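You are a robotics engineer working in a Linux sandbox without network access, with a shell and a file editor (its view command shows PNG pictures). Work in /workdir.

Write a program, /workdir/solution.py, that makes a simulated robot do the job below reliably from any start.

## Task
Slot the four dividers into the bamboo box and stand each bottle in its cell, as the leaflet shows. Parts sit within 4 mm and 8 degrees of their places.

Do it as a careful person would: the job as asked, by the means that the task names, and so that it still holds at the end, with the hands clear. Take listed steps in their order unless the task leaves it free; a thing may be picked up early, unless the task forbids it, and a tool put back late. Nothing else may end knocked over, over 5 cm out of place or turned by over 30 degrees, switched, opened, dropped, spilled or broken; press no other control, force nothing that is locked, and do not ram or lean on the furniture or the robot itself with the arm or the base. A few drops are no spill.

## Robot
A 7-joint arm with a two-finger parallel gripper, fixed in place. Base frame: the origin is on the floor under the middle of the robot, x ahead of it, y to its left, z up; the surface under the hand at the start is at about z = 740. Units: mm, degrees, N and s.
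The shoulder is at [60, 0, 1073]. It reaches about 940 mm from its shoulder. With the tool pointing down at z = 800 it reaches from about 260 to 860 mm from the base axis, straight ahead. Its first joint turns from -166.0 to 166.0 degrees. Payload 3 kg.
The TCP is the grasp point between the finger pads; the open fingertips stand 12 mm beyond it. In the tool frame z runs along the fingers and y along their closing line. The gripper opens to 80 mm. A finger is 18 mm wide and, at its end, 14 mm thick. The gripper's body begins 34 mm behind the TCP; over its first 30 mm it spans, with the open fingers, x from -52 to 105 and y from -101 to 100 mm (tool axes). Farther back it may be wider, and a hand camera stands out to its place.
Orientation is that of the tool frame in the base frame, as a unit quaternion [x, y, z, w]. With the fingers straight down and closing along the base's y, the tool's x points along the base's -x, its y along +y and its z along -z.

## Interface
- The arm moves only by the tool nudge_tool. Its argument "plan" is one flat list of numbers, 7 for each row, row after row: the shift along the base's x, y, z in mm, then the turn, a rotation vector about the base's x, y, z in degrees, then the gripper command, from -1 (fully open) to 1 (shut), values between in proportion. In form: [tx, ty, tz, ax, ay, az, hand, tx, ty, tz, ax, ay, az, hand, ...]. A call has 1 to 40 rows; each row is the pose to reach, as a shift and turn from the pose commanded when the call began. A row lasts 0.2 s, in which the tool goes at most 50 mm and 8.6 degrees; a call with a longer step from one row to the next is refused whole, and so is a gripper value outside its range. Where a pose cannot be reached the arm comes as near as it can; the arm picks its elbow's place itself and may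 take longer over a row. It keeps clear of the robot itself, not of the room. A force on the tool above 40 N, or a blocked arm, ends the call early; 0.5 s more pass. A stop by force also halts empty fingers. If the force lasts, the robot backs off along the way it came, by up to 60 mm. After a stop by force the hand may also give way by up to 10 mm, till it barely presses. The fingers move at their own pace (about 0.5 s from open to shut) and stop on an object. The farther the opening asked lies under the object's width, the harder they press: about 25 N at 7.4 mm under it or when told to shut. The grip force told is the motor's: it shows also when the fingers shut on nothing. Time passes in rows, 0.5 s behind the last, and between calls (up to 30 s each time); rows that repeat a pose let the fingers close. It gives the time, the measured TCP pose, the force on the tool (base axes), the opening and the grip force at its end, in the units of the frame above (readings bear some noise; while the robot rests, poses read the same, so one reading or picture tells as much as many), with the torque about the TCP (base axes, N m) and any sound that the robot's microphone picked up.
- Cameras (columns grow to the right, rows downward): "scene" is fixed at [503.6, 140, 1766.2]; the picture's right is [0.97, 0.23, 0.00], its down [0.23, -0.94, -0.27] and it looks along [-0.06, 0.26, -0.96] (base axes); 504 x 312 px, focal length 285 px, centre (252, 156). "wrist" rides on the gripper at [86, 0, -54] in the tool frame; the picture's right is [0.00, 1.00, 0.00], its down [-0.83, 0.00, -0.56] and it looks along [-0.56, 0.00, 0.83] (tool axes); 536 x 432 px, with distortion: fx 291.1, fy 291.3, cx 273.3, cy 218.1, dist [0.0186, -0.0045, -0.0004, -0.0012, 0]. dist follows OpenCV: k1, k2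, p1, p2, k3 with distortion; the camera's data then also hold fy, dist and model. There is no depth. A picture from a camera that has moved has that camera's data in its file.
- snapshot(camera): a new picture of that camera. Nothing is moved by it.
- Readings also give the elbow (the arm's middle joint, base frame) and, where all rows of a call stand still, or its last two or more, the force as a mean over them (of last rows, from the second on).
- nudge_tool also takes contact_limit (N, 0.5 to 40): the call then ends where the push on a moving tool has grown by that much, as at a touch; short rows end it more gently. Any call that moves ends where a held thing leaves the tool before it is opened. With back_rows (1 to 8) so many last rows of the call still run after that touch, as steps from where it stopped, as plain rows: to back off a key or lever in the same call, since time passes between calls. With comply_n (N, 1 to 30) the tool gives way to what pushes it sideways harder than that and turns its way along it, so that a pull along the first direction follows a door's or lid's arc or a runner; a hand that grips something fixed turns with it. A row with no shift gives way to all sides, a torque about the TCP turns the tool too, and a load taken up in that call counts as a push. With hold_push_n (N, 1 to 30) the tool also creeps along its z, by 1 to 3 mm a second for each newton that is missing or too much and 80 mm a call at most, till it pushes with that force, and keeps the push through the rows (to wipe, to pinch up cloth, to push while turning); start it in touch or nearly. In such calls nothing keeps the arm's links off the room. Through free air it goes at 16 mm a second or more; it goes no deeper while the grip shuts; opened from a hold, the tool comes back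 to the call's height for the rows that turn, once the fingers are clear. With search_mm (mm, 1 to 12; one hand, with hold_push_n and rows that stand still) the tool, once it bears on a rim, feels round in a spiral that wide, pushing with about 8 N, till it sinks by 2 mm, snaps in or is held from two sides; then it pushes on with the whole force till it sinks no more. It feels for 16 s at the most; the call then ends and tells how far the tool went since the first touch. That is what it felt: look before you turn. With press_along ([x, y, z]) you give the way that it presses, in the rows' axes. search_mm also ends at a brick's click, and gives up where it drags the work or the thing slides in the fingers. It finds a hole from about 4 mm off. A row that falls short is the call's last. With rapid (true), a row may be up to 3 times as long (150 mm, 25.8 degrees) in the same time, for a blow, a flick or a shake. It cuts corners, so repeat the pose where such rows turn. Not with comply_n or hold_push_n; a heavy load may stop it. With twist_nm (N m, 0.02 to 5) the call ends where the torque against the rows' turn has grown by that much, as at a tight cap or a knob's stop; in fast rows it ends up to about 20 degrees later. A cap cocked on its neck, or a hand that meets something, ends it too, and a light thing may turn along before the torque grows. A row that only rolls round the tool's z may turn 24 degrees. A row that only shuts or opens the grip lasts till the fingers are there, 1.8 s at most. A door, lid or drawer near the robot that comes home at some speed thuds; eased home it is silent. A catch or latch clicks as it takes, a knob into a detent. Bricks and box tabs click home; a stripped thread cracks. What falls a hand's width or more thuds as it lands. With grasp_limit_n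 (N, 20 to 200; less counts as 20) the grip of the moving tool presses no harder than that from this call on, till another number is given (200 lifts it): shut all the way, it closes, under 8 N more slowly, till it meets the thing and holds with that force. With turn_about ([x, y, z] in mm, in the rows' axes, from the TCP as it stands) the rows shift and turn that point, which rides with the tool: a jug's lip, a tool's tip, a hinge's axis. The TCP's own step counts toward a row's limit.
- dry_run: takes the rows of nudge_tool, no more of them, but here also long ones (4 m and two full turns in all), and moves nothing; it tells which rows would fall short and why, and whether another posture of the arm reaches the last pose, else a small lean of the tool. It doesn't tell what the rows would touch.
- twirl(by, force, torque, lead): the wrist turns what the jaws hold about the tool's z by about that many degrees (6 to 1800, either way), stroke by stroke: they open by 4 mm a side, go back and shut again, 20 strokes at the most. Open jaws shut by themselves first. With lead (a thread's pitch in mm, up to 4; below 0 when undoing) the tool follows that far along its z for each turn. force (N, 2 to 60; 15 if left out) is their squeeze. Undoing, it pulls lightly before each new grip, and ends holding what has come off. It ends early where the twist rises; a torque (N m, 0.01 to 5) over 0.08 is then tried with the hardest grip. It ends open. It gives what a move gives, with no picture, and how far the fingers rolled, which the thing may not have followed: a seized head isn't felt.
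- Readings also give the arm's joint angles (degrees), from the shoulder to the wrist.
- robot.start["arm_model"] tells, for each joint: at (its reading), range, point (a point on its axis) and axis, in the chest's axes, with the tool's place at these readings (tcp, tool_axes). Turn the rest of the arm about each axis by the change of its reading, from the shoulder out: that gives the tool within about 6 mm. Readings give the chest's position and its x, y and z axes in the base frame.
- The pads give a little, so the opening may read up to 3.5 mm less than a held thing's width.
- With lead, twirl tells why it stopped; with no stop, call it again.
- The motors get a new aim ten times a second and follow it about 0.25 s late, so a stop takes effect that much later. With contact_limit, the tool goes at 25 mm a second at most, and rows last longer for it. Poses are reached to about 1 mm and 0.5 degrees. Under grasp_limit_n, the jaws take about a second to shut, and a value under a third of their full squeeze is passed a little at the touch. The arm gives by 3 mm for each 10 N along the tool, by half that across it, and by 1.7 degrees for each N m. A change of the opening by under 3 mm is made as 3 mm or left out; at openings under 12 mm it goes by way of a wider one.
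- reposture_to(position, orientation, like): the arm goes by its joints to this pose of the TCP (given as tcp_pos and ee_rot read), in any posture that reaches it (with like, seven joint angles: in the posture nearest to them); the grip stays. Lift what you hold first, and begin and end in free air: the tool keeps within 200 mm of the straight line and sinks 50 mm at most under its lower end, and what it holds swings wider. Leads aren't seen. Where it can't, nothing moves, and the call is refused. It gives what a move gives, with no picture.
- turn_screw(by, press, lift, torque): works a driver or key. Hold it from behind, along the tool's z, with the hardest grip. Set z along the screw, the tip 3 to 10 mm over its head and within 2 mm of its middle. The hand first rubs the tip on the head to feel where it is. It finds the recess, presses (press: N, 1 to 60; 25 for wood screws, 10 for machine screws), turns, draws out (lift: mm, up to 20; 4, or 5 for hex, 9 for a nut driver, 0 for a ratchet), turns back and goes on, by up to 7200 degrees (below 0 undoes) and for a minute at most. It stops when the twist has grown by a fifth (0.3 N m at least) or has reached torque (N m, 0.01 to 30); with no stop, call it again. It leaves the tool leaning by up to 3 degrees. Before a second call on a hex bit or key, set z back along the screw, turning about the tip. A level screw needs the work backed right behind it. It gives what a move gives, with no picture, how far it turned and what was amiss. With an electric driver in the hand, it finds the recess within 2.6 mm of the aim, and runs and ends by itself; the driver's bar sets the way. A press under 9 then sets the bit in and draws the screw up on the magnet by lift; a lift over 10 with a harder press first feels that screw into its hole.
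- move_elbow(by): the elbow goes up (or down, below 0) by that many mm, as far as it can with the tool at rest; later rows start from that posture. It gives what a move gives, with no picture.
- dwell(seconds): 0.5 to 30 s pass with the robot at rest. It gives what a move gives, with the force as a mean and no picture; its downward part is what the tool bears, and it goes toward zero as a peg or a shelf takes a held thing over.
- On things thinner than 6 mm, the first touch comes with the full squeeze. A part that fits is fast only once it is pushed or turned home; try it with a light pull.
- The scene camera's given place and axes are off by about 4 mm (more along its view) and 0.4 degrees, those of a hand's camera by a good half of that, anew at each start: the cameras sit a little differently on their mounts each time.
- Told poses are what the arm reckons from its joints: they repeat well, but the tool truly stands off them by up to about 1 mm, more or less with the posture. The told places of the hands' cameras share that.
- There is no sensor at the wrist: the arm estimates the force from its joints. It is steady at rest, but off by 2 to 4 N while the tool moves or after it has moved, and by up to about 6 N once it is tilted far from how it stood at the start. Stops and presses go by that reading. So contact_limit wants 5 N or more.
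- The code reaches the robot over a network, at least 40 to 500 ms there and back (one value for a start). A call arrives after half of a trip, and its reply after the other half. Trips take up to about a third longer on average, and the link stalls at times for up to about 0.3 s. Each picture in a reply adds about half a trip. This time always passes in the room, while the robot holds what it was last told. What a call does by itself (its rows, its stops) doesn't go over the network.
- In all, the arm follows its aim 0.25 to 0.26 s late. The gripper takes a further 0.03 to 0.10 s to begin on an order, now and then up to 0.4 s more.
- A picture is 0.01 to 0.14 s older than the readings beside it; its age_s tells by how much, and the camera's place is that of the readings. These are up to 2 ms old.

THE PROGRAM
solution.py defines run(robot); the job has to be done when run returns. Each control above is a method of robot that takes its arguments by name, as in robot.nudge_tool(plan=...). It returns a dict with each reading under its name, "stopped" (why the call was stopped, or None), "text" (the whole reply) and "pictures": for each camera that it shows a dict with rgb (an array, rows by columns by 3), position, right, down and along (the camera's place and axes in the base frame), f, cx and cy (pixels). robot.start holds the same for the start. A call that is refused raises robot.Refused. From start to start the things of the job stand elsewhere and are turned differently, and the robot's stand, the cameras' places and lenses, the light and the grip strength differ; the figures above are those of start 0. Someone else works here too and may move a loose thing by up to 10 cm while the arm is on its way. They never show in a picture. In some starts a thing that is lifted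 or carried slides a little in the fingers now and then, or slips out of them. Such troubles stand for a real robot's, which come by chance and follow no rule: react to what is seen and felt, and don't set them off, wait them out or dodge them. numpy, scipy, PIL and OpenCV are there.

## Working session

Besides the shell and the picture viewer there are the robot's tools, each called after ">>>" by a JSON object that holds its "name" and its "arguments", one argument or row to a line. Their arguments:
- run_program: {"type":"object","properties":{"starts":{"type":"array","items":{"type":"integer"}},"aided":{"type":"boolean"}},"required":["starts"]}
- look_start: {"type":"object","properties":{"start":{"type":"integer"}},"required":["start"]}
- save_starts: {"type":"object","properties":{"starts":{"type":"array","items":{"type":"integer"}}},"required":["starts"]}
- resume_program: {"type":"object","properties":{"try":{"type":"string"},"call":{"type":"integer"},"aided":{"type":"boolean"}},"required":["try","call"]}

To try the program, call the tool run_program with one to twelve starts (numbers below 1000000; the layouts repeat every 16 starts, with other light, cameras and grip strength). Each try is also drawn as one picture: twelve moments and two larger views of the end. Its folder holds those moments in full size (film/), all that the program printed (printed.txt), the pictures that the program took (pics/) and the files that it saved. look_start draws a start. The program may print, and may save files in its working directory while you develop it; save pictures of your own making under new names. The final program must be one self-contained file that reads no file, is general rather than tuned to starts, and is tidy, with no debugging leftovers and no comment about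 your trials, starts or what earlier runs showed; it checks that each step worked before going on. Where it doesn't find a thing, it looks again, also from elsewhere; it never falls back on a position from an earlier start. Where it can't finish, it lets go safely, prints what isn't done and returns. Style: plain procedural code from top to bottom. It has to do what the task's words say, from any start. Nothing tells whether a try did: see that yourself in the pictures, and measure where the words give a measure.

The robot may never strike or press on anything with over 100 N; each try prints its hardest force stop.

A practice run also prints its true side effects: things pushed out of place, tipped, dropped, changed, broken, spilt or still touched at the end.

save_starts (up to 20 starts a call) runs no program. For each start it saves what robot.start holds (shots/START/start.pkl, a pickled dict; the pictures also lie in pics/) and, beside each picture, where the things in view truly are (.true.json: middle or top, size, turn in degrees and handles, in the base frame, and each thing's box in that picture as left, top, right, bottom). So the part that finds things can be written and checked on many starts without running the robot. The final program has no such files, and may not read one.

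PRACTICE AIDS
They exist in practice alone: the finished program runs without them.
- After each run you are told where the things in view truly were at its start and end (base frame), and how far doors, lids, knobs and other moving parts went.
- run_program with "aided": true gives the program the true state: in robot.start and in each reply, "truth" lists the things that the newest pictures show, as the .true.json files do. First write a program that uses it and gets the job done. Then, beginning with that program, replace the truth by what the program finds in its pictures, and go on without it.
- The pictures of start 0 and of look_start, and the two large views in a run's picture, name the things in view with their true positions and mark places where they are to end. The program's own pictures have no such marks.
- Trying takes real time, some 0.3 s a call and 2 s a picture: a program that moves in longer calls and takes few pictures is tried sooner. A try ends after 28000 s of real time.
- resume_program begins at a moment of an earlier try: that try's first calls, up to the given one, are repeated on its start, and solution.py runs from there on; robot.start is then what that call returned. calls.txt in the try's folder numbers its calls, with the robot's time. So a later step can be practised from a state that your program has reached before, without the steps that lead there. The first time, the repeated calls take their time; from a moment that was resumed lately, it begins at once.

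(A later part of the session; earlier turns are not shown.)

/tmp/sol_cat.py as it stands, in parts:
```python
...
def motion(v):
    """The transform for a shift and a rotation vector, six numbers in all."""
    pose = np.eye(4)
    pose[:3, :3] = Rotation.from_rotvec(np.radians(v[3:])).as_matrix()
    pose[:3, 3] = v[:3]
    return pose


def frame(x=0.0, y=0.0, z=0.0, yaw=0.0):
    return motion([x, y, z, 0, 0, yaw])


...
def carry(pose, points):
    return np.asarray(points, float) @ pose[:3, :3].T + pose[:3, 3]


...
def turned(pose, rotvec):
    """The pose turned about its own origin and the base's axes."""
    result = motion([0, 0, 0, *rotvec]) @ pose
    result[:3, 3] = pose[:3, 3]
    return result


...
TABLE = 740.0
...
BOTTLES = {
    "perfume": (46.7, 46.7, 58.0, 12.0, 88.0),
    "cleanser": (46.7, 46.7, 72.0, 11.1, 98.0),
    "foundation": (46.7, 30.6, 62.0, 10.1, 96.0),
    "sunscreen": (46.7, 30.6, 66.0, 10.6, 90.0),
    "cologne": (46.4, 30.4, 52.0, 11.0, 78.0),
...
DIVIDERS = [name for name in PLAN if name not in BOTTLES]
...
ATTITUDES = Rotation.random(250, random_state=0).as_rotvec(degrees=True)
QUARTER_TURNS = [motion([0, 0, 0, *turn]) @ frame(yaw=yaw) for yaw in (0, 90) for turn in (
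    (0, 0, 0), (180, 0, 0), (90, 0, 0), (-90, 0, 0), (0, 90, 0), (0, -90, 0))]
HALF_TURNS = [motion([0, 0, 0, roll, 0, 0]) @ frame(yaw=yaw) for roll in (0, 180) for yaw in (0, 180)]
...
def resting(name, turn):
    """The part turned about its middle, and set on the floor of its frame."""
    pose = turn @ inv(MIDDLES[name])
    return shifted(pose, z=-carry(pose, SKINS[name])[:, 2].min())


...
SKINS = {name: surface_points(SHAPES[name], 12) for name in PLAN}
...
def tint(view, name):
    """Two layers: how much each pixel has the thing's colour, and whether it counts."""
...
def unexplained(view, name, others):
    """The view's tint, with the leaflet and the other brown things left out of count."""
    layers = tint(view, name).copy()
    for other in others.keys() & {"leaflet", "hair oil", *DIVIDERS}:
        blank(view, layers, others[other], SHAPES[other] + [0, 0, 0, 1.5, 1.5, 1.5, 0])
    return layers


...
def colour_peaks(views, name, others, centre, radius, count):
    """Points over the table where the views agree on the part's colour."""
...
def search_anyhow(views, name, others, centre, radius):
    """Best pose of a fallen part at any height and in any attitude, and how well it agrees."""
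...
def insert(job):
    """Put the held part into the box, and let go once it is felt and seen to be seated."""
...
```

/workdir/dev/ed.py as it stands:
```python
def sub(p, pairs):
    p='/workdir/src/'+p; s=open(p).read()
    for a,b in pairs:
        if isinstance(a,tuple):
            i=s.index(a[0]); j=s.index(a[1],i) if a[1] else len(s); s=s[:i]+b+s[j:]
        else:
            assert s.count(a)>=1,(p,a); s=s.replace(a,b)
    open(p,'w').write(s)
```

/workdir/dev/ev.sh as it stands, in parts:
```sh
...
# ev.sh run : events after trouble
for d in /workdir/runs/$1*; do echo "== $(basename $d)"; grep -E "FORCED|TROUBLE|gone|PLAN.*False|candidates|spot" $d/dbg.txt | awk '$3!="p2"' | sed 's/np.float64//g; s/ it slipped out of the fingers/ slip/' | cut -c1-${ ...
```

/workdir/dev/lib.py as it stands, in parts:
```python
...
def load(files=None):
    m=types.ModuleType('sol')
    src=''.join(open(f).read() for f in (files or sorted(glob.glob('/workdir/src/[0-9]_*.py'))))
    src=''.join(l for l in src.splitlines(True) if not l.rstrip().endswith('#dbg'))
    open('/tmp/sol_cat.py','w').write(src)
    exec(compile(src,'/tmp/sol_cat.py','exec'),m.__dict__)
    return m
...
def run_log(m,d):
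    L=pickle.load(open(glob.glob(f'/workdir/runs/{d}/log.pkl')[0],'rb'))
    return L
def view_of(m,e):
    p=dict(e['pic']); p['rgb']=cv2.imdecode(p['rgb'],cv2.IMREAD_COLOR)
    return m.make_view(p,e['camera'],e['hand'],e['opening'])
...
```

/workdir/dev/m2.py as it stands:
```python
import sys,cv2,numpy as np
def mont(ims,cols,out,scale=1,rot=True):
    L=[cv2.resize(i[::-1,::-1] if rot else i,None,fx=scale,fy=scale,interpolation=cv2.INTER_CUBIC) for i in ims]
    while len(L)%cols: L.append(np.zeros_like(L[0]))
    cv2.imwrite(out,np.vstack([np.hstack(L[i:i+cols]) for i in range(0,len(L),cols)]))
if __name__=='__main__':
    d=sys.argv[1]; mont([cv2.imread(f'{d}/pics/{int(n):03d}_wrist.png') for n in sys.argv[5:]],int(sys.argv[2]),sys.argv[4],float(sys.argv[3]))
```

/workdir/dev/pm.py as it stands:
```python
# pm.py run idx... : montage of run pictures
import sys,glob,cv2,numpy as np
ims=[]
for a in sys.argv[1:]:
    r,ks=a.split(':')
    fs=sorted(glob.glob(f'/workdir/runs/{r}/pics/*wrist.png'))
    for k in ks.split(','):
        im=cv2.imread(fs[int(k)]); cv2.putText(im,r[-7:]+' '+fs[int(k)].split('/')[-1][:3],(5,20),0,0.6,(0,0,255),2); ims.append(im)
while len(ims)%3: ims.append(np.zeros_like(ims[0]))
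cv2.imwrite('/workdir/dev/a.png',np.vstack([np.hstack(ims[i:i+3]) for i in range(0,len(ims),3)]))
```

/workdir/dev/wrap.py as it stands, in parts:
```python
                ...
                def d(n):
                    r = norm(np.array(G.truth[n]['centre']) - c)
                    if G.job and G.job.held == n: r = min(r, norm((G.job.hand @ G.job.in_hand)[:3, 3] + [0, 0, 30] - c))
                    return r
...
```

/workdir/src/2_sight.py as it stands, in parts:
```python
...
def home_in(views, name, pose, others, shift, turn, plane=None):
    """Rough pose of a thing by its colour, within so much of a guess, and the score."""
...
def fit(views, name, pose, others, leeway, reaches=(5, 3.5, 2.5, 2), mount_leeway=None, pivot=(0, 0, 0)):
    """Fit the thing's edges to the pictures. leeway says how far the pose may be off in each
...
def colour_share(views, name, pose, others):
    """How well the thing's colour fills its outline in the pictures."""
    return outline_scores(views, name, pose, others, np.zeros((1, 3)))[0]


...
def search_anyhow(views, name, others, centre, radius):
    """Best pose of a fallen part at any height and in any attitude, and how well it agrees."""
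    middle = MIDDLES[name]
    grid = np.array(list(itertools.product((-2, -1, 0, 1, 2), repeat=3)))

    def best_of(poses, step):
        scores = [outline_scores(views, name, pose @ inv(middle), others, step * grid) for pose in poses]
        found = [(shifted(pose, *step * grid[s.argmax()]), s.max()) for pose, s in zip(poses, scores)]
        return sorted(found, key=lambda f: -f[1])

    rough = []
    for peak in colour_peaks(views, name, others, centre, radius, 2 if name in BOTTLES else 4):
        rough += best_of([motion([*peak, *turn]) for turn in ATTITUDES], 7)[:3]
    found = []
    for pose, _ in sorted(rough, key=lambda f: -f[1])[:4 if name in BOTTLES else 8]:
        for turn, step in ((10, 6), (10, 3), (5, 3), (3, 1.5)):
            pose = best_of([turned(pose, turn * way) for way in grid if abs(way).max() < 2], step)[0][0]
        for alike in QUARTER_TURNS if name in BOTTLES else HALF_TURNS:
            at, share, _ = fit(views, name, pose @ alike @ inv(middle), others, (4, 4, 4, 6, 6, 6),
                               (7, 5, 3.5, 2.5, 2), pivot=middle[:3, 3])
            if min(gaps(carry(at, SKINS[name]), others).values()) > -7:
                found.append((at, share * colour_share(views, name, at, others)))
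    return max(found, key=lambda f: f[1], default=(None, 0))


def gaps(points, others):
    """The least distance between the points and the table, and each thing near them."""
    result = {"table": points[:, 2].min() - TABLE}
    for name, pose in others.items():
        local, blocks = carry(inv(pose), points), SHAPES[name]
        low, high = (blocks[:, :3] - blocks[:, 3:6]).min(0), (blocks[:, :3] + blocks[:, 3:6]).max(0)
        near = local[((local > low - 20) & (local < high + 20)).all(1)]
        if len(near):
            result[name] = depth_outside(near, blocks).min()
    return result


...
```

>>> {"name": "run_program", "arguments": {
  "starts": [0,3,5,9],
  "aided": true
}}

```text
start 0: the program ran to its end; ended at 316 s after 94 calls; force stops 1, the hardest at 40 N; side effects: none; picture: runs/023_start0/film.png
truly, at the start (base frame, mm): bamboo box middle [356.0, 438.0, 759.0], turned -39.0 degrees; long divider middle [290.0, 700.0, 771.0], turned -45.0 degrees; short divider middle [262.0, 672.0, 771.0], turned -45.0 degrees; short divider middle [233.0, 643.0, 771.0], turned -45.0 degrees; short divider middle [205.0, 615.0, 771.0], turned -45.0 degrees; perfume bottle middle [507.0, 611.0, 784.0], turned -62.0 degrees; cleanser bottle middle [536.0, 439.0, 789.0], turned 85.0 degrees; foundation bottle middle [800.0, 297.0, 788.0], turned 88.0 degrees; sunscreen bottle middle [609.0, 370.0, 785.0], turned 18.0 degrees; cologne bottle middle [573.0, 183.0, 779.0], turned -44.0 degrees; hair oil bottle middle [610.0, 492.0, 782.0], turned 50.0 degrees; nail polish bottle middle [707.0, 440.0, 780.0], turned 155.0 degrees; nail polish bottle middle [344.0, 300.0, 780.0], turned -128.0 degrees
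truly, at the end (base frame, mm): bamboo box middle [356.0, 438.0, 759.0], turned -39.0 degrees; long divider middle [188.0, 128.0, 48.0], turned 161.0 degrees; short divider middle [262.0, 672.0, 771.0], turned -45.0 degrees; short divider middle [233.0, 643.0, 771.0], turned -45.0 degrees; short divider middle [205.0, 615.0, 771.0], turned -45.0 degrees; perfume bottle middle [507.0, 611.0, 784.0], turned -62.0 degrees; cleanser bottle middle [536.0, 439.0, 789.0], turned 85.0 degrees; foundation bottle middle [800.0, 297.0, 788.0], turned 88.0 degrees; sunscreen bottle middle [609.0, 370.0, 785.0], turned 18.0 degrees; cologne bottle middle [573.0, 183.0, 779.0], turned -44.0 degrees; hair oil bottle middle [610.0, 492.0, 782.0], turned 50.0 degrees; nail polish bottle middle [707.0, 440.0, 780.0], turned 155.0 degrees; nail polish bottle middle [344.0, 300.0, 780.0], turned -128.0 degrees
Stopped: cannot find: long divider
Not done: long divider, short divider 1, short divider 2, short divider 3, perfume, cleanser, foundation, sunscreen, cologne, hair oil, red polish, pink polish
cpu 164, time 316, calls 94, pictures 30

start 3: the program ran to its end; ended at 592 s after 219 calls; force stops 0; side effects: none; picture: runs/023_start3/film.png
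truly, at the start (base frame, mm): bamboo box middle [299.0, 470.0, 759.0], turned 108.0 degrees; long divider middle [184.0, 735.0, 771.0], turned -45.0 degrees; short divider middle [156.0, 707.0, 771.0], turned -45.0 degrees; short divider middle [127.0, 679.0, 771.0], turned -45.0 degrees; short divider middle [99.0, 651.0, 771.0], turned -45.0 degrees; perfume bottle middle [601.0, 445.0, 784.0], turned -146.0 degrees; cleanser bottle middle [486.0, 154.0, 789.0], turned -134.0 degrees; foundation bottle middle [676.0, 376.0, 788.0], turned 155.0 degrees; sunscreen bottle middle [398.0, 309.0, 785.0], turned 45.0 degrees; cologne bottle middle [604.0, 283.0, 779.0], turned -125.0 degrees; hair oil bottle middle [465.0, 244.0, 782.0], turned -19.0 degrees; nail polish bottle middle [505.0, 510.0, 780.0], turned 8.0 degrees; nail polish bottle middle [332.0, 254.0, 780.0], turned -137.0 degrees
truly, at the end (base frame, mm): bamboo box middle [300.0, 468.0, 759.0], turned 108.0 degrees; long divider middle [308.0, 470.0, 771.0], turned 108.0 degrees; short divider middle [313.0, 428.0, 771.0], turned -162.0 degrees; short divider middle [127.0, 679.0, 771.0], turned -45.0 degrees; short divider middle [99.0, 651.0, 771.0], turned -45.0 degrees; perfume bottle middle [601.0, 445.0, 784.0], turned -146.0 degrees; cleanser bottle middle [486.0, 154.0, 789.0], turned -134.0 degrees; foundation bottle middle [676.0, 376.0, 788.0], turned 155.0 degrees; sunscreen bottle middle [398.0, 309.0, 785.0], turned 45.0 degrees; cologne bottle middle [604.0, 283.0, 779.0], turned -125.0 degrees; hair oil bottle middle [465.0, 244.0, 782.0], turned -19.0 degrees; nail polish bottle middle [505.0, 510.0, 780.0], turned 8.0 degrees; nail polish bottle middle [332.0, 254.0, 780.0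], turned -137.0 degrees
Stopped: test over
Not done: short divider 2, short divider 3, perfume, cleanser, foundation, sunscreen, cologne, hair oil, red polish, pink polish
cpu 118, time 591, calls 219, pictures 43

start 5: the program ran to its end; ended at 399 s after 116 calls; force stops 0; side effects: none; picture: runs/023_start5/film.png
truly, at the start (base frame, mm): bamboo box middle [442.0, 483.0, 759.0], turned -119.0 degrees; long divider middle [255.0, 735.0, 771.0], turned -45.0 degrees; short divider middle [226.0, 707.0, 771.0], turned -45.0 degrees; short divider middle [198.0, 679.0, 771.0], turned -45.0 degrees; short divider middle [170.0, 651.0, 771.0], turned -45.0 degrees; perfume bottle middle [720.0, 381.0, 784.0], turned 174.0 degrees; cleanser bottle middle [515.0, 296.0, 789.0], turned -107.0 degrees; foundation bottle middle [662.0, 511.0, 788.0], turned 87.0 degrees; sunscreen bottle middle [282.0, 384.0, 785.0], turned 124.0 degrees; cologne bottle middle [625.0, 266.0, 779.0], turned 18.0 degrees; hair oil bottle middle [774.0, 239.0, 782.0], turned -140.0 degrees; nail polish bottle middle [654.0, 331.0, 780.0], turned 131.0 degrees; nail polish bottle middle [656.0, 191.0, 780.0], turned -121.0 degrees
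truly, at the end (base frame, mm): bamboo box middle [442.0, 483.0, 759.0], turned -119.0 degrees; long divider middle [221.0, 481.0, 763.0], turned 45.0 degrees; short divider middle [226.0, 707.0, 771.0], turned -45.0 degrees; short divider middle [198.0, 679.0, 771.0], turned -45.0 degrees; short divider middle [170.0, 651.0, 771.0], turned -45.0 degrees; perfume bottle middle [720.0, 381.0, 784.0], turned 174.0 degrees; cleanser bottle middle [515.0, 296.0, 789.0], turned -107.0 degrees; foundation bottle middle [662.0, 511.0, 788.0], turned 87.0 degrees; sunscreen bottle middle [282.0, 384.0, 785.0], turned 124.0 degrees; cologne bottle middle [625.0, 266.0, 779.0], turned 18.0 degrees; hair oil bottle middle [774.0, 239.0, 782.0], turned -140.0 degrees; nail polish bottle middle [654.0, 331.0, 780.0], turned 131.0 degrees; nail polish bottle middle [656.0, 191.0, 780.0], turned -121.0 degrees
long divider: it slipped out of the fingers
Stopped: cannot find: long divider
Not done: long divider, short divider 1, short divider 2, short divider 3, perfume, cleanser, foundation, sunscreen, cologne, hair oil, red polish, pink polish
cpu 171, time 399, calls 116, pictures 31

start 9: the program ran to its end; ended at 876 s after 295 calls; force stops 0; side effects: none; picture: runs/023_start9/film.png
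truly, at the start (base frame, mm): bamboo box middle [510.0, 561.0, 759.0], turned 49.0 degrees; long divider middle [396.0, 735.0, 771.0], turned -45.0 degrees; short divider middle [368.0, 707.0, 771.0], turned -45.0 degrees; short divider middle [339.0, 679.0, 771.0], turned -45.0 degrees; short divider middle [311.0, 651.0, 771.0], turned -45.0 degrees; perfume bottle middle [792.0, 284.0, 784.0], turned -57.0 degrees; cleanser bottle middle [738.0, 222.0, 789.0], turned 80.0 degrees; foundation bottle middle [629.0, 195.0, 788.0], turned -145.0 degrees; sunscreen bottle middle [518.0, 304.0, 785.0], turned -107.0 degrees; cologne bottle middle [713.0, 338.0, 779.0], turned 168.0 degrees; hair oil bottle middle [624.0, 366.0, 782.0], turned -34.0 degrees; nail polish bottle middle [653.0, 466.0, 780.0], turned -141.0 degrees; nail polish bottle middle [814.0, 118.0, 780.0], turned 124.0 degrees
truly, at the end (base frame, mm): bamboo box middle [508.0, 559.0, 759.0], turned 48.0 degrees; long divider middle [514.0, 554.0, 771.0], turned 48.0 degrees; short divider middle [480.0, 529.0, 771.0], turned 139.0 degrees; short divider middle [339.0, 679.0, 771.0], turned -45.0 degrees; short divider middle [311.0, 651.0, 771.0], turned -45.0 degrees; perfume bottle middle [792.0, 284.0, 784.0], turned -57.0 degrees; cleanser bottle middle [738.0, 222.0, 789.0], turned 80.0 degrees; foundation bottle middle [629.0, 195.0, 788.0], turned -145.0 degrees; sunscreen bottle middle [518.0, 304.0, 785.0], turned -107.0 degrees; cologne bottle middle [713.0, 338.0, 779.0], turned 168.0 degrees; hair oil bottle middle [624.0, 366.0, 782.0], turned -34.0 degrees; nail polish bottle middle [653.0, 466.0, 780.0], turned -141.0 degrees; nail polish bottle middle [814.0, 118.0, 780.0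], turned 124.0 degrees; leaflet middle [699.0, 769.0, 873.0], turned -37.0 degrees
Stopped: test over
Not done: short divider 2, short divider 3, perfume, cleanser, foundation, sunscreen, cologne, hair oil, red polish, pink polish
cpu 319, time 876, calls 295, pictures 64
```

```bash
cd /workdir; for s in 0 5; do echo == $s; grep -vE " move " runs/023_start$s/dbg.txt | awk '$3!="p2"' | sed 's/np.float64//g' | cut -c1-210 | head -34; done
```

```text
== 0
38 c12 p5 calibrate [0.93 0.83 0.93 0.83 0.93 0.83 0.93 0.83] [0.89 0.95 0.96] [ 3.16 -3.62 -3.65 -0.44 -0.06 -0.03] TRUE d=[ 0.1 -1.  -0. ] yaw=-0.3 tilt=0/0.0
38 c12 p5 ===== long divider
38 c12 p5 grasp long divider [  36.    0.   39. -180.    0.    0.] 5 roll 66
50 c15 p6 measure long divider 0.95 TRUE d=[ 0.9 -0.9 -0. ] yaw=-0.2 tilt=0/0.0
56 c17 p7 measure long divider 0.91 TRUE d=[ 0.2 -0.6 -0. ] yaw=-0.1 tilt=0/0.0
61 c20 p7 shut 5.1 24.8 [1.4, -1.0, -1.3]
64 c22 p7 FORCED FLAT long divider free [527. 234. 742.]
95 c35 p9 candidates [0.0, 0.72]
95 c35 p9 spot long divider 0.72 TRUE d=[-1.3 -0.3  0.5] yaw=-29.4 tilt=90/90.0
95 c35 p9 PLAN long divider cost 127 False ups [ 0. -1.  0.] [-1.  0.  0.] [460. 197. 839.] w 46.0 [[24, 461, 1, 68], [66, 600, 61, 73]]
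95 c35 p9 grasp long divider [-75.88 -11.12  23.    24.24 114.04 114.04] 46.0 roll 31
130 c39 p10 measure long divider 0.89 TRUE d=[-0.7  0.2  0.5] yaw=111.8 tilt=90/90.0
142 c41 p11 measure long divider 0.96 TRUE d=[-1.1  0.9  0.5] yaw=-110.4 tilt=90/90.0
144 c43 p11 TEXT [475.7, 175.2, 754.9] [0.2, -0.7, 1.6] stopped in row 6: the force on the tool passed its []
147 c44 p11 shut 45.0 24.6 [0.4, -0.6, 1.6]
158 c50 p12 held long divider 0.89 change [ 1.25 -0.07  0.49  0.33  0.48 -0.14] TRUE d=[-0.2 -0.3 -0.3] yaw=178.6 tilt=90/90.5
163 c52 p12 TEXT [472.1, 220.0, 916.7] [0.7, -2.6, -0.2] stopped in row 18: the force on the tool changed b []
169 c54 p12 TEXT [472.0, 219.7, 1050.3] [-2.2, -3.3, -0.6] None ['heard: thud']
170 c54 p12 PLAN long divider cost 54 False ups [-1.  0.  0.] [0. 0. 1.] [660. 260. 740.] w 5 [[54, 510, 54, 16], [36, 685, 59, 93]]
170 c54 p12 grasp long divider [-89.   0.  37.   0. 144.   0.] 5 roll 60
180 c58 p13 measure long divider 0.02 TRUE d=[-228.  -180.2  791. ] yaw=-71.3 tilt=90/90.0
188 c63 p15 candidates [0.0, 0.62]
188 c63 p15 spot long divider 0.62 TRUE d=[ -24.9 -112.5  799.8] yaw=-8.1 tilt=90/72.7
188 c63 p15 PLAN long divider cost 46 False ups [-0.9  0.2  0.3] [0. 0. 1.] [660. 260. 740.] w 5 [[58, 305, 29, 56], [15, 606, 46, 84]]
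188 c63 p15 grasp long divider [-23.   0.  39.   0. 165.   0.] 5 roll 101
211 c64 p15 ELBOW [67.6, -33.8, 22.8, 151.9, -4.7, 67.2, -64.9] [-13.0, -91.9, 1378.1]
212 c65 p15 ELBOW after [77.3, -32.0, 13.6, 151.8, -10.0, 67.8, -60.1] [19.0, -92.9, 1383.2] [-0.07 -0.12 -0.09  0.05  0.1  -0.01] 79.8
214 c67 p16 measure long divider 0.15 TRUE d=[ -23.9 -114.5  799.7] yaw=-13.0 tilt=90/74.0
224 c72 p18 candidates [-0.0, 0.0]
224 c72 p18 spot long divider 0 
253 c78 p21 candidates [0.0, 0.0]
253 c78 p21 spot long divider 0.0 TRUE d=[ -56. -332.  723.] yaw=158.1 tilt=90/0.0
281 c86 p25 candidates [0.0, 0.0]
281 c86 p25 spot long divider 0.0 TRUE d=[ -55.4 -334.5  723. ] yaw=158.2 tilt=90/0.0
== 5
7 c5 p1 ELBOW [56.3, -27.4, 26.3, 133.3, 11.0, 78.1, -10.0] [-14.9, -46.0, 1388.1]
8 c6 p1 ELBOW after [71.0, -25.0, 13.7, 133.6, 5.3, 76.9, -5.2] [22.0, -51.0, 1392.8] [-0.43 -0.68  0.73  0.2  -0.04 -0.22] 80.1
41 c12 p4 ELBOW [22.5, 24.5, 31.1, 105.3, -15.7, 54.6, -141.0] [223.9, 113.9, 1330.9]
42 c13 p4 ELBOW after [37.9, 21.9, 13.9, 105.6, -6.6, 53.3, -146.8] [199.0, 133.9, 1336.0] [ 0.09 -0.1   0.1  -0.14 -0.07 -0.05] 80.1
42 c14 p5 calibrate [0.9  0.82 0.9  0.82 0.91 0.82 0.91 0.82] [0.97 0.97 0.85] [ 0.16  1.28 -6.49 -0.06  0.12  0.06] TRUE d=[-0.4 -0.  -0. ] yaw=0.4 tilt=0/0.0
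42 c14 p5 ===== long divider
42 c14 p5 grasp long divider [  36.    0.   39. -180.    0.    0.] 5 roll 62
56 c17 p6 measure long divider 0.95 TRUE d=[-1.2 -0.1 -0. ] yaw=-0.0 tilt=0/0.0
62 c19 p7 measure long divider 0.9 TRUE d=[-1.5 -0.2  0. ] yaw=-0.0 tilt=0/0.0
67 c22 p7 shut 5.1 34.0 [-0.9, -1.3, 0.6]
71 c24 p7 FORCED FLAT long divider free [233. 522. 742.]
100 c36 p9 candidates [-0.0, 0.71]
100 c36 p9 spot long divider 0.71 TRUE d=[0.  0.7 0.5] yaw=-29.2 tilt=90/90.0
100 c36 p9 PLAN long divider cost 111 False ups [ 0. -1.  0.] [1. 0. 0.] [344. 336. 839.] w 46.0 [[39, 521, 28, 41], [51, 559, 80, 134]]
100 c36 p9 grasp long divider [  93.55  -11.49   23.     37.09 -104.74 -104.74] 46.0 roll 86
137 c40 p10 measure long divider 0.84 TRUE d=[ 0.4 -0.3  0.5] yaw=-99.9 tilt=90/90.0
150 c42 p11 measure long divider 0.84 TRUE d=[ 0.1 -0.3  0.5] yaw=-78.7 tilt=90/90.0
155 c45 p11 shut 44.7 34.1 [-0.5, -0.1, 2.4]
166 c51 p12 held long divider 0.84 change [-0.04 -0.66 -0.5   0.47 -0.03 -0.12] TRUE d=[-0.1  0.4  0. ] yaw=61.8 tilt=90/90.0
172 c53 p12 TEXT [368.8, 328.8, 933.4] [-1.5, -2.0, 0.1] stopped in row 18: the force on the tool changed b []
179 c55 p12 PLAN long divider cost 51 False ups [1. 0. 0.] [0. 0. 1.] [220. 480. 740.] w 5 [[60, 434, 29, 135], [30, 562, 62, 121]]
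179 c55 p12 grasp long divider [  36.      0.     39.   -173.87    0.     46.59] 5 roll -90
196 c60 p13 measure long divider 0.83 TRUE d=[-0.1 -0.1 -0. ] yaw=89.5 tilt=90/90.0
206 c62 p14 measure long divider 0.87 TRUE d=[ 0.2 -0.3  0. ] yaw=89.6 tilt=90/90.0
211 c65 p14 shut 5.1 33.5 [-2.3, -1.6, -0.2]
227 c69 p14 ELBOW [43.8, 30.3, 26.7, 80.2, -5.7, 89.1, -154.9] [194.9, 181.1, 1309.0]
228 c70 p14 ELBOW after [43.8, 30.3, 26.7, 80.1, -5.7, 89.1, -154.9] [194.9, 181.1, 1309.0] [-0.06  0.31  0.03  0.04 -0.18 -0.12] 5.1
229 c71 p14 ELBOW [46.5, 41.2, 26.3, 63.0, -4.5, 106.4, -154.0] [215.0, 216.0, 1262.0]
230 c72 p14 ELBOW after [57.2, 39.3, 8.6, 62.5, 5.0, 106.9, -159.4] [191.9, 227.9, 1266.0] [ 0.04 -0.2   0.13  0.12 -0.25 -0.06] 5.1
230 c73 p15 held long divider 0.74 change [-0.54  0.24 -0.53 -0.05 -0.06 -0.08] TRUE d=[1. 0. 0.] yaw=-0.1 tilt=0/0.3
244 c76 p15 TEXT [246.3, 507.0, 779.6] [-0.9, -1.2, 2.1] stopped in row 18: the force on the tool changed b []
253 c79 p15 PLAN long divider cost 0 True ups [0. 0. 1.] [0. 0. 1.] [435. 487. 748.] w 5 [[0, 459, 23, 110], [0, 498, 28, 35]]
253 c79 p15 grasp long divider [  36.    0.   39. -180.    0.    0.] 5 roll 155
255 c81 p16 measure long divider 0.95 TRUE d=[0.3 0.1 0. ] yaw=-0.2 tilt=0/0.0
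```

```bash
cd /workdir; for s in 3 9; do echo == $s; grep -E "FORCED|TROUBLE|gone|PLAN|DRAG|spot|shut" runs/023_start$s/dbg.txt | awk '$3!="p2"' | sed 's/np.float64//g; s/divider//' | cut -c1-170 | head -50; done
```

```text
== 3
65 c21 p7 shut 4.9 32.9 [2.2, -1.1, 0.4]
69 c23 p7 FORCED FLAT long  free [518. 398. 742.]
99 c35 p9 spot long  0.66 TRUE d=[0.2 0.6 0.5] yaw=-0.3 tilt=90/90.0
99 c35 p9 PLAN long  cost 125 False ups [0. 1. 0.] [-1.  0.  0.] [560. 223. 839.] w 46.0 [[24, 544, 11, 94], [66, 691, 54, 120]]
156 c44 p11 shut 44.7 33.1 [-0.9, 1.5, -0.9]
183 c55 p12 PLAN long  cost 57 False ups [-1.  0.  0.] [0. 0. 1.] [480. 420. 740.] w 5 [[45, 454, 20, 81], [45, 584, 37, 36]]
205 c64 p14 shut 4.9 33.2 [-1.3, -1.3, -1.7]
240 c77 p15 PLAN long  cost 3 True ups [0. 0. 1.] [-0. -0.  1.] [307. 473. 748.] w 5 [[0, 513, 29, 135], [0, 451, 23, 1]]
262 c86 p17 shut 4.9 32.7 [1.0, -1.1, -0.5]
324 c117 p24 shut 4.9 33.1 [2.2, 0.7, -0.2]
328 c119 p24 FORCED FLAT short  1 tight [325. 653. 742.]
354 c132 p26 spot short  1 0.65 TRUE d=[ 0.4 -0.9  0.5] yaw=-28.3 tilt=90/90.0
354 c132 p26 PLAN short  1 cost 157 False ups [ 0. -1.  0.] [ 0. -1.  0.] [167. 478. 742.] w 46.0 [[0, 648, 44, 49], [0, 427, 16, 72]]
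400 c140 p28 shut 44.7 32.9 [1.4, -1.7, 3.8]
429 c150 p29 PLAN short  1 cost 118 False ups [ 0. -1.  0.] [-1.  0.  0.] [183. 500. 790.] w 46.0 [[39, 464, 6, 69], [51, 625, 80, 146]]
454 c158 p31 shut 44.7 33.5 [-1.1, 1.4, 3.6]
483 c172 p32 PLAN short  1 cost 52 False ups [-1.  0.  0.] [0. 0. 1.] [480. 420. 740.] w 5 [[60, 495, 17, 55], [30, 542, 30, 85]]
508 c181 p34 shut 4.9 33.4 [-0.5, 2.8, -3.2]
538 c193 p35 PLAN short  1 cost 1 True ups [0. 0. 1.] [-0. -0.  1.] [313. 429. 748.] w 5 [[0, 513, 29, 44], [0, 411, 19, 93]]
552 c200 p37 shut 4.9 33.0 [1.8, -0.9, 0.1]
== 9
62 c23 p7 shut 5.0 27.3 [0.1, 0.6, 0.6]
66 c25 p7 FORCED FLAT long  free [417. 409. 742.]
96 c38 p9 spot long  0.0 TRUE d=[  19.5 -168.9   29. ] yaw=-91.6 tilt=90/0.0
130 c44 p12 spot long  0.53 TRUE d=[ 0.7 -0.1 -0.1] yaw=-2.0 tilt=90/84.7
130 c44 p12 DRAG long  [451. 388. 757.] [-8. 29.  0.]
191 c56 p15 spot long  0.0 TRUE d=[  -5.7 -149.4   29. ] yaw=-91.9 tilt=90/0.0
224 c63 p18 spot long  0.5 TRUE d=[ 0.3  0.  -0.8] yaw=2.6 tilt=90/84.5
224 c63 p18 DRAG long  [444. 416. 755.] [ 15. -26.   0.]
286 c75 p21 spot long  0.01 TRUE d=[  27.6 -155.7   29. ] yaw=-90.5 tilt=90/0.0
320 c81 p24 spot long  0.58 TRUE d=[0.1 0.8 0.5] yaw=0.6 tilt=90/90.0
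320 c81 p24 PLAN long  cost 111 False ups [0. 1. 0.] [1. 0. 0.] [540. 357. 839.] w 46.0 [[39, 545, 33, 37], [51, 694, 57, 105]]
372 c89 p26 shut 44.8 26.5 [-2.2, -0.5, 5.6]
393 c99 p27 PLAN long  cost 51 False ups [1. 0. 0.] [0. 0. 1.] [580. 440. 740.] w 5 [[60, 691, 50, 9], [30, 621, 14, 40]]
409 c108 p30 spot long  0.78 TRUE d=[ 0.2 -0.3  0.5] yaw=-0.3 tilt=90/90.0
409 c108 p30 PLAN long  cost 119 False ups [0. 1. 0.] [1. 0. 0.] [420. 397. 839.] w 46.0 [[32, 506, 3, 91], [58, 637, 58, 108]]
460 c116 p32 shut 44.8 27.0 [-0.7, 0.5, -0.1]
486 c126 p33 PLAN long  cost 51 False ups [1. 0. 0.] [0. 0. 1.] [580. 440. 740.] w 5 [[60, 661, 57, 20], [30, 621, 14, 40]]
507 c135 p35 shut 5.0 27.4 [-1.0, -3.2, 2.2]
536 c146 p36 PLAN long  cost 1 True ups [0. 0. 1.] [-0. -0.  1.] [516. 556. 748.] w 5 [[0, 622, 43, 140], [0, 613, 42, 47]]
557 c156 p38 shut 5.0 27.1 [-0.1, -0.6, 0.9]
614 c187 p45 shut 5.0 26.9 [-0.2, -0.5, 0.9]
617 c189 p45 FORCED FLAT short  1 free [567. 394. 742.]
646 c202 p47 spot short  1 0.75 TRUE d=[354.1 -74.6 -28.5] yaw=37.4 tilt=0/90.0
646 c202 p47 PLAN short  1 cost 162 False ups [ 0. -1.  0.] [ 0. -1.  0.] [411. 399. 742.] w 46.0 [[12, 578, 47, 63], [12, 488, 26, 122]]
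690 c209 p49 shut 44.8 27.2 [-2.1, -0.7, 7.2]
713 c219 p50 PLAN short  1 cost 117 False ups [ 0. -1.  0.] [-1.  0.  0.] [540. 377. 790.] w 46.0 [[39, 507, 16, 57], [51, 704, 60, 106]]
744 c228 p52 shut 44.8 27.2 [-2.6, 0.4, 5.4]
765 c239 p53 PLAN short  1 cost 57 False ups [-1.  0.  0.] [0. 0. 1.] [700. 140. 740.] w 5 [[54, 693, 56, 11], [36, 585, 28, 82]]
786 c249 p55 shut 5.0 27.0 [-0.7, -3.1, 1.7]
816 c263 p56 PLAN short  1 cost 3 True ups [0. 0. 1.] [-0.  0.  1.] [481. 529. 748.] w 5 [[0, 569, 35, 145], [0, 592, 39, 136]]
838 c274 p58 shut 5.0 27.2 [-1.5, -0.4, 1.3]
```

```bash
cd /workdir; grep -vE " move " runs/023_start5/dbg.txt | tail -14 | sed 's/np.float64//g' | cut -c1-170; python3 dev/pm.py 023_start5:19,20,22 023_start9:9,10,14
```

```text
253 c79 p15 grasp long divider [  36.    0.   39. -180.    0.    0.] 5 roll 155
255 c81 p16 measure long divider 0.95 TRUE d=[0.3 0.1 0. ] yaw=-0.2 tilt=0/0.0
262 c83 p17 measure long divider 0.92 TRUE d=[ 0.1 -0.  -0. ] yaw=-0.2 tilt=0/0.0
267 c86 p17 shut 5.1 34.3 [-0.9, -1.0, 0.2]
267 c87 p17 TEXT [243.0, 504.5, 812.4] [1.1, -2.1, -0.7] stopped in row 6: the held thing left the tool; th []
268 c87 p17 TROUBLE long divider it slipped out of the fingers
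282 c94 p19 candidates [0.0, 0.0]
282 c94 p19 spot long divider 0.0 TRUE d=[ 147.8 -144.7    8. ] yaw=-165.4 tilt=0/0.0
316 c100 p22 candidates [0.0, 0.0]
316 c100 p22 spot long divider 0.0 TRUE d=[ 154.1 -138.3    8. ] yaw=-162.0 tilt=0/0.0
358 c108 p26 candidates [0.0, 0.0]
358 c108 p26 spot long divider 0.0 TRUE d=[ 153.7 -144.1    8. ] yaw=-165.6 tilt=0/0.0
399 c116 p30 candidates [0.0, 0.0]
399 c116 p30 spot long divider 0.0 TRUE d=[ 156.5 -143.1    8. ] yaw=-162.6 tilt=0/0.0
```

View /workdir/dev/a.png

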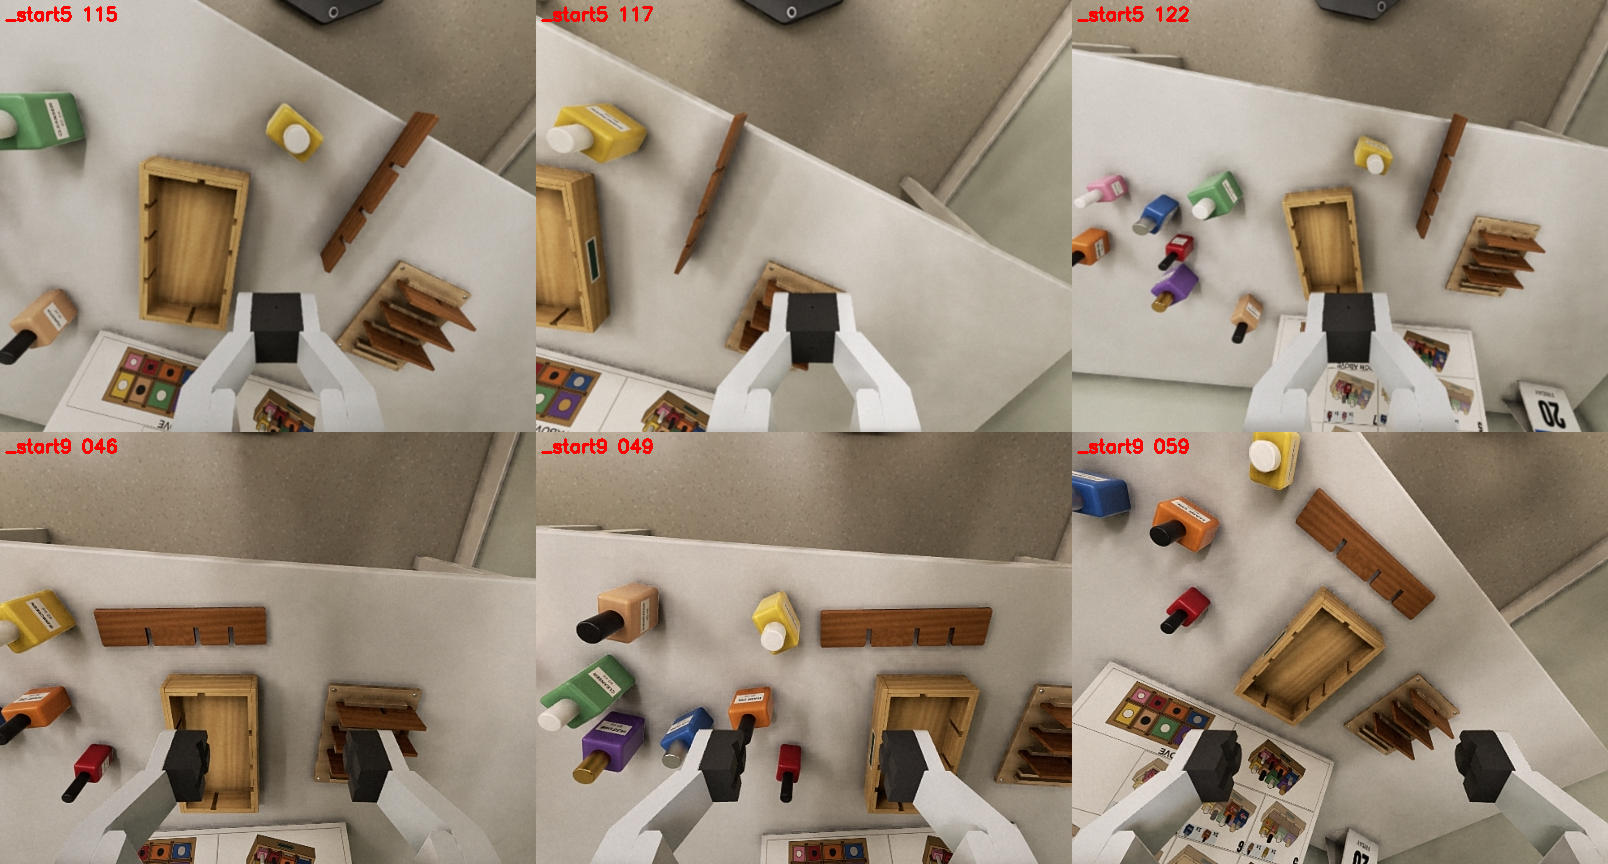

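```bash
cd /workdir/dev; export OMP_NUM_THREADS=1; cat > t39.py <<'EOF'
from lib import *
m=load(); ims=[]
for r,ks in (('023_start5',(18,19)),('023_start9',(8,9))):
    L=run_log(m,r); V=[view_of(m,L[k]) for k in ks]; name='long divider'; oth={n:p for n,p in L[ks[1]]['poses'].items() if n!=name}
    c=np.array(L[ks[1]]['truth'][name]['centre']); print(r,c,[p.round() for p in m.colour_peaks(V,name,oth,c[:2],280,4)])
    for v in V: ims.append(np.dstack([(m.unexplained(v,name,oth)[...,0]*255)]*2+[m.tint(v,name)[...,0]*255]).astype(np.uint8))
    t=time.time(); p,q=m.search_anyhow(V,name,oth,c[:2],280); print(q,None if p is None else m.carry(p,(0,0,23)),p[2,:3],time.time()-t)
mont(ims,4,'a.png',0.7,False)
EOF
python3 t39.py
```

```text
023_start5 [221. 481. 763.] [array([213., 473., 759.]), array([173., 433., 767.]), array([253., 513., 759.]), array([285., 553., 743.])]Traceback (most recent call last):
  File "/workdir/dev/t39.py", line 7, in <module>
    t=time.time(); p,q=m.search_anyhow(V,name,oth,c[:2],280); print(q,None if p is None else m.carry(p,(0,0,23)),p[2,:3],time.time()-t)
                                                                                                                 ~^^^^^^
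TypeError: 'NoneType' object is not subscriptable
```

View /workdir/dev/a.png

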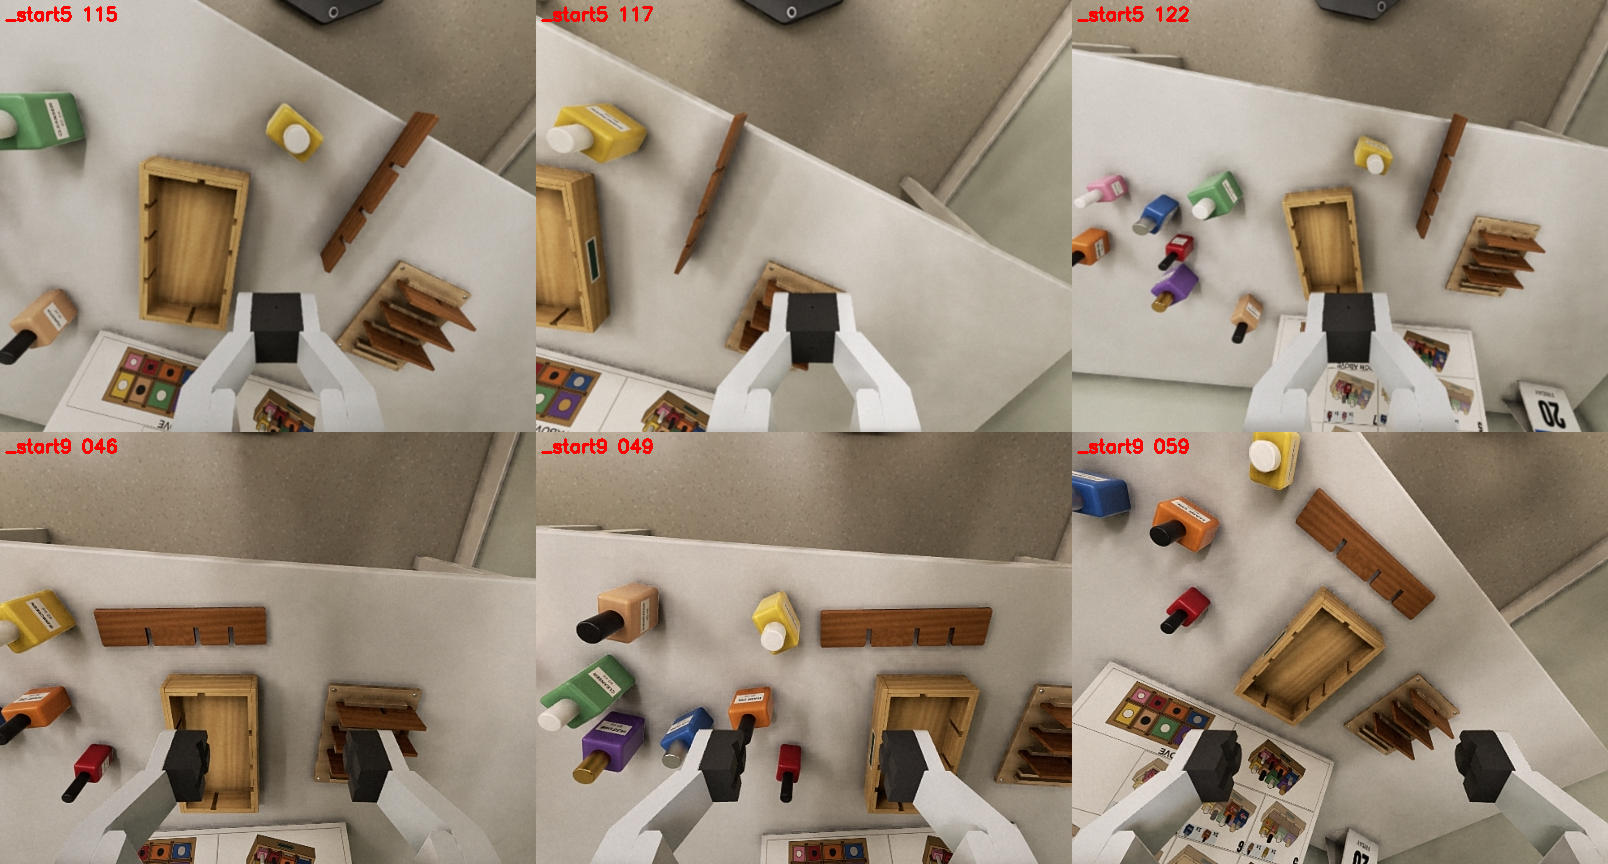

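```bash
cd /workdir/dev; export OMP_NUM_THREADS=1; cat > /tmp/e3.py <<'EOF'
import sys; sys.path.insert(0,'/workdir/dev')
from ed import sub
sub('2_sight.py',[
(("    rough = []\n    for peak in colour_peaks","def gaps("),'''    tumbled, rested = [], []
    for peak in colour_peaks(views, name, others, centre, radius, 2 if name in BOTTLES else 4):
        tumbled += best_of([motion([*peak, *turn]) for turn in ATTITUDES], 7)[:3]
        rested += [home_in(views, name, frame(*peak[:2], TABLE) @ resting(name, turn), others, 35, 90)
                   for turn in QUARTER_TURNS[:6:2] if name in DIVIDERS]
    rough = [pose @ middle for pose, _ in sorted(rested, key=lambda f: -f[1])[:4]]
    for pose, _ in sorted(tumbled, key=lambda f: -f[1])[:4 if name in BOTTLES else 8]:
        for turn, step in ((10, 6), (10, 3), (5, 3), (3, 1.5)):
            pose = best_of([turned(pose, turn * way) for way in grid if abs(way).max() < 2], step)[0][0]
        rough.append(pose)
    found = []
    for pose, alike in itertools.product(rough, QUARTER_TURNS if name in BOTTLES else HALF_TURNS):
        at, share, _ = fit(views, name, pose @ alike @ inv(middle), others, (4, 4, 4, 6, 6, 6),
                           (7, 5, 3.5, 2.5, 2), pivot=middle[:3, 3])
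        DEBUG.append((share, colour_share(views, name, at, others), min(gaps(carry(at, SKINS[name]), others).values()), at)) #tmp
        if min(gaps(carry(at, SKINS[name]), others).values()) > -7:
            found.append((at, share * colour_share(views, name, at, others)))
    return max(found, key=lambda f: f[1], default=(None, 0))


'''),
])
EOF
python3 /tmp/e3.py; cat > t39.py <<'EOF'
from lib import *
m=load(); ims=[]
for r,ks in (('023_start5',(18,19)),('023_start9',(8,9)),('023_start9',(14,15)),('023_start9',(10,11,12))):
    L=run_log(m,r); V=[view_of(m,L[k]) for k in ks]; name='long divider'; oth={n:p for n,p in L[ks[1]]['poses'].items() if n!=name}
    c=np.array(L[ks[1]]['truth'][name]['centre']); print(r,c,[p.round() for p in m.colour_peaks(V,name,oth,c[:2],280,4)]); m.DEBUG=[]
    t=time.time(); p,q=m.search_anyhow(V,name,oth,c[:2],280); print(q,time.time()-t)
    for i in range(0,len(m.DEBUG),4):
        s,col,g,at=max(m.DEBUG[i:i+4],key=lambda d:d[0]*d[1])
        if i<32: print('   %.2f %.2f %.1f'%(s,col,g),(m.carry(at,(0,0,23))-c).round(),at[2,:3].round(2))
EOF
python3 t39.py
```

```text
023_start5 [221. 481. 763.] [array([213., 473., 759.]), array([173., 433., 767.]), array([253., 513., 759.]), array([285., 553., 743.])]
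0.5993513338725439 33.21703028678894
   0.79 0.76 0.2 [-1.  0.  1.] [-0.    0.03  1.  ]
   0.79 0.76 0.2 [-1.  0.  1.] [-0.    0.03  1.  ]
   0.79 0.76 0.2 [-1.  0.  0.] [-0.    0.03  1.  ]
   0.56 0.49 -0.0 [25. 26.  0.] [ 0.    0.03 -1.  ]
   0.39 0.44 -115.2 [  4.  -7. -47.] [-0.8  -0.07 -0.6 ]
   0.39 0.42 -105.3 [ -1. -10. -34.] [-0.83 -0.09 -0.55]
   0.43 0.39 -44.2 [-12.  -2.  -8.] [ 0.47  0.72 -0.51]
   0.46 0.26 -108.0 [ 18.   4. -38.] [-0.8   0.17  0.57]
023_start9 [421. 413. 742.] [array([429., 405., 743.]), array([469., 373., 743.]), array([389., 437., 743.]), array([429., 381., 791.])]
0.8030482757802375 33.84391784667969
   0.95 0.85 -4.5 [-0.  1. -1.] [-0.    0.99  0.14]
   0.95 0.85 -4.5 [-0.  1. -1.] [-0.    0.99  0.14]
   0.95 0.85 -4.5 [-0.  1. -1.] [-0.    0.99  0.14]
   0.63 0.54 -6.4 [-12. -13.  17.] [-0.02 -0.02  1.  ]
   0.85 0.79 -18.8 [ 1.  3. -6.] [0.02 0.89 0.45]
   0.61 0.59 -111.9 [ 31. -18. -22.] [0.82 0.38 0.43]
   0.90 0.81 -16.8 [ 0.  3. -5.] [0.06 0.97 0.23]
   0.70 0.61 -71.4 [14. -8. -7.] [-0.57  0.72 -0.4 ]
023_start9 [414. 441. 742.] [array([422., 433., 743.]), array([462., 401., 743.]), array([430., 401., 791.]), array([382., 465., 743.])]
0.7798886067068814 32.602561950683594
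   0.95 0.82 -5.9 [ 0.  1. -2.] [0.01 0.99 0.14]
   0.95 0.82 -5.9 [ 0.  1. -2.] [0.01 0.99 0.14]
   0.95 0.82 -5.9 [ 0.  1. -2.] [0.01 0.99 0.14]
   0.95 0.82 -5.9 [ 0.  1. -2.] [0.01 0.99 0.14]
   0.70 0.63 -86.1 [ 17.  -4. -19.] [ 0.59 -0.68 -0.44]
   0.91 0.81 -14.3 [ 1.  2. -5.] [0.01 0.95 0.32]
   0.88 0.74 -29.8 [  2.   4. -10.] [0.13 0.95 0.29]
   0.68 0.62 -73.8 [ 18. -16.  -0.] [-0.66  0.62 -0.43]
023_start9 [421. 413. 742.] [array([429., 405., 743.]), array([469., 365., 743.]), array([389., 437., 743.]), array([405., 389., 791.])]
0.59150208869229 48.216317892074585
   0.82 0.72 -2.9 [-0.  1. -0.] [-0.    1.    0.09]
   0.82 0.72 -2.9 [-0.  1. -0.] [-0.    1.    0.09]
   0.82 0.72 -2.9 [-0.  1. -0.] [-0.    1.    0.09]
   0.82 0.72 -2.9 [-0.  1. -0.] [-0.    1.    0.09]
   0.56 0.58 -46.6 [-10.  -8.  22.] [-0.66  0.73 -0.17]
   0.81 0.72 -3.3 [-0.  1. -0.] [-0.    1.    0.09]
   0.82 0.72 -3.0 [-0.  1. -0.] [-0.    1.    0.09]
   0.58 0.60 -66.7 [-16.   8.  11.] [-0.72 -0.64  0.27]
```

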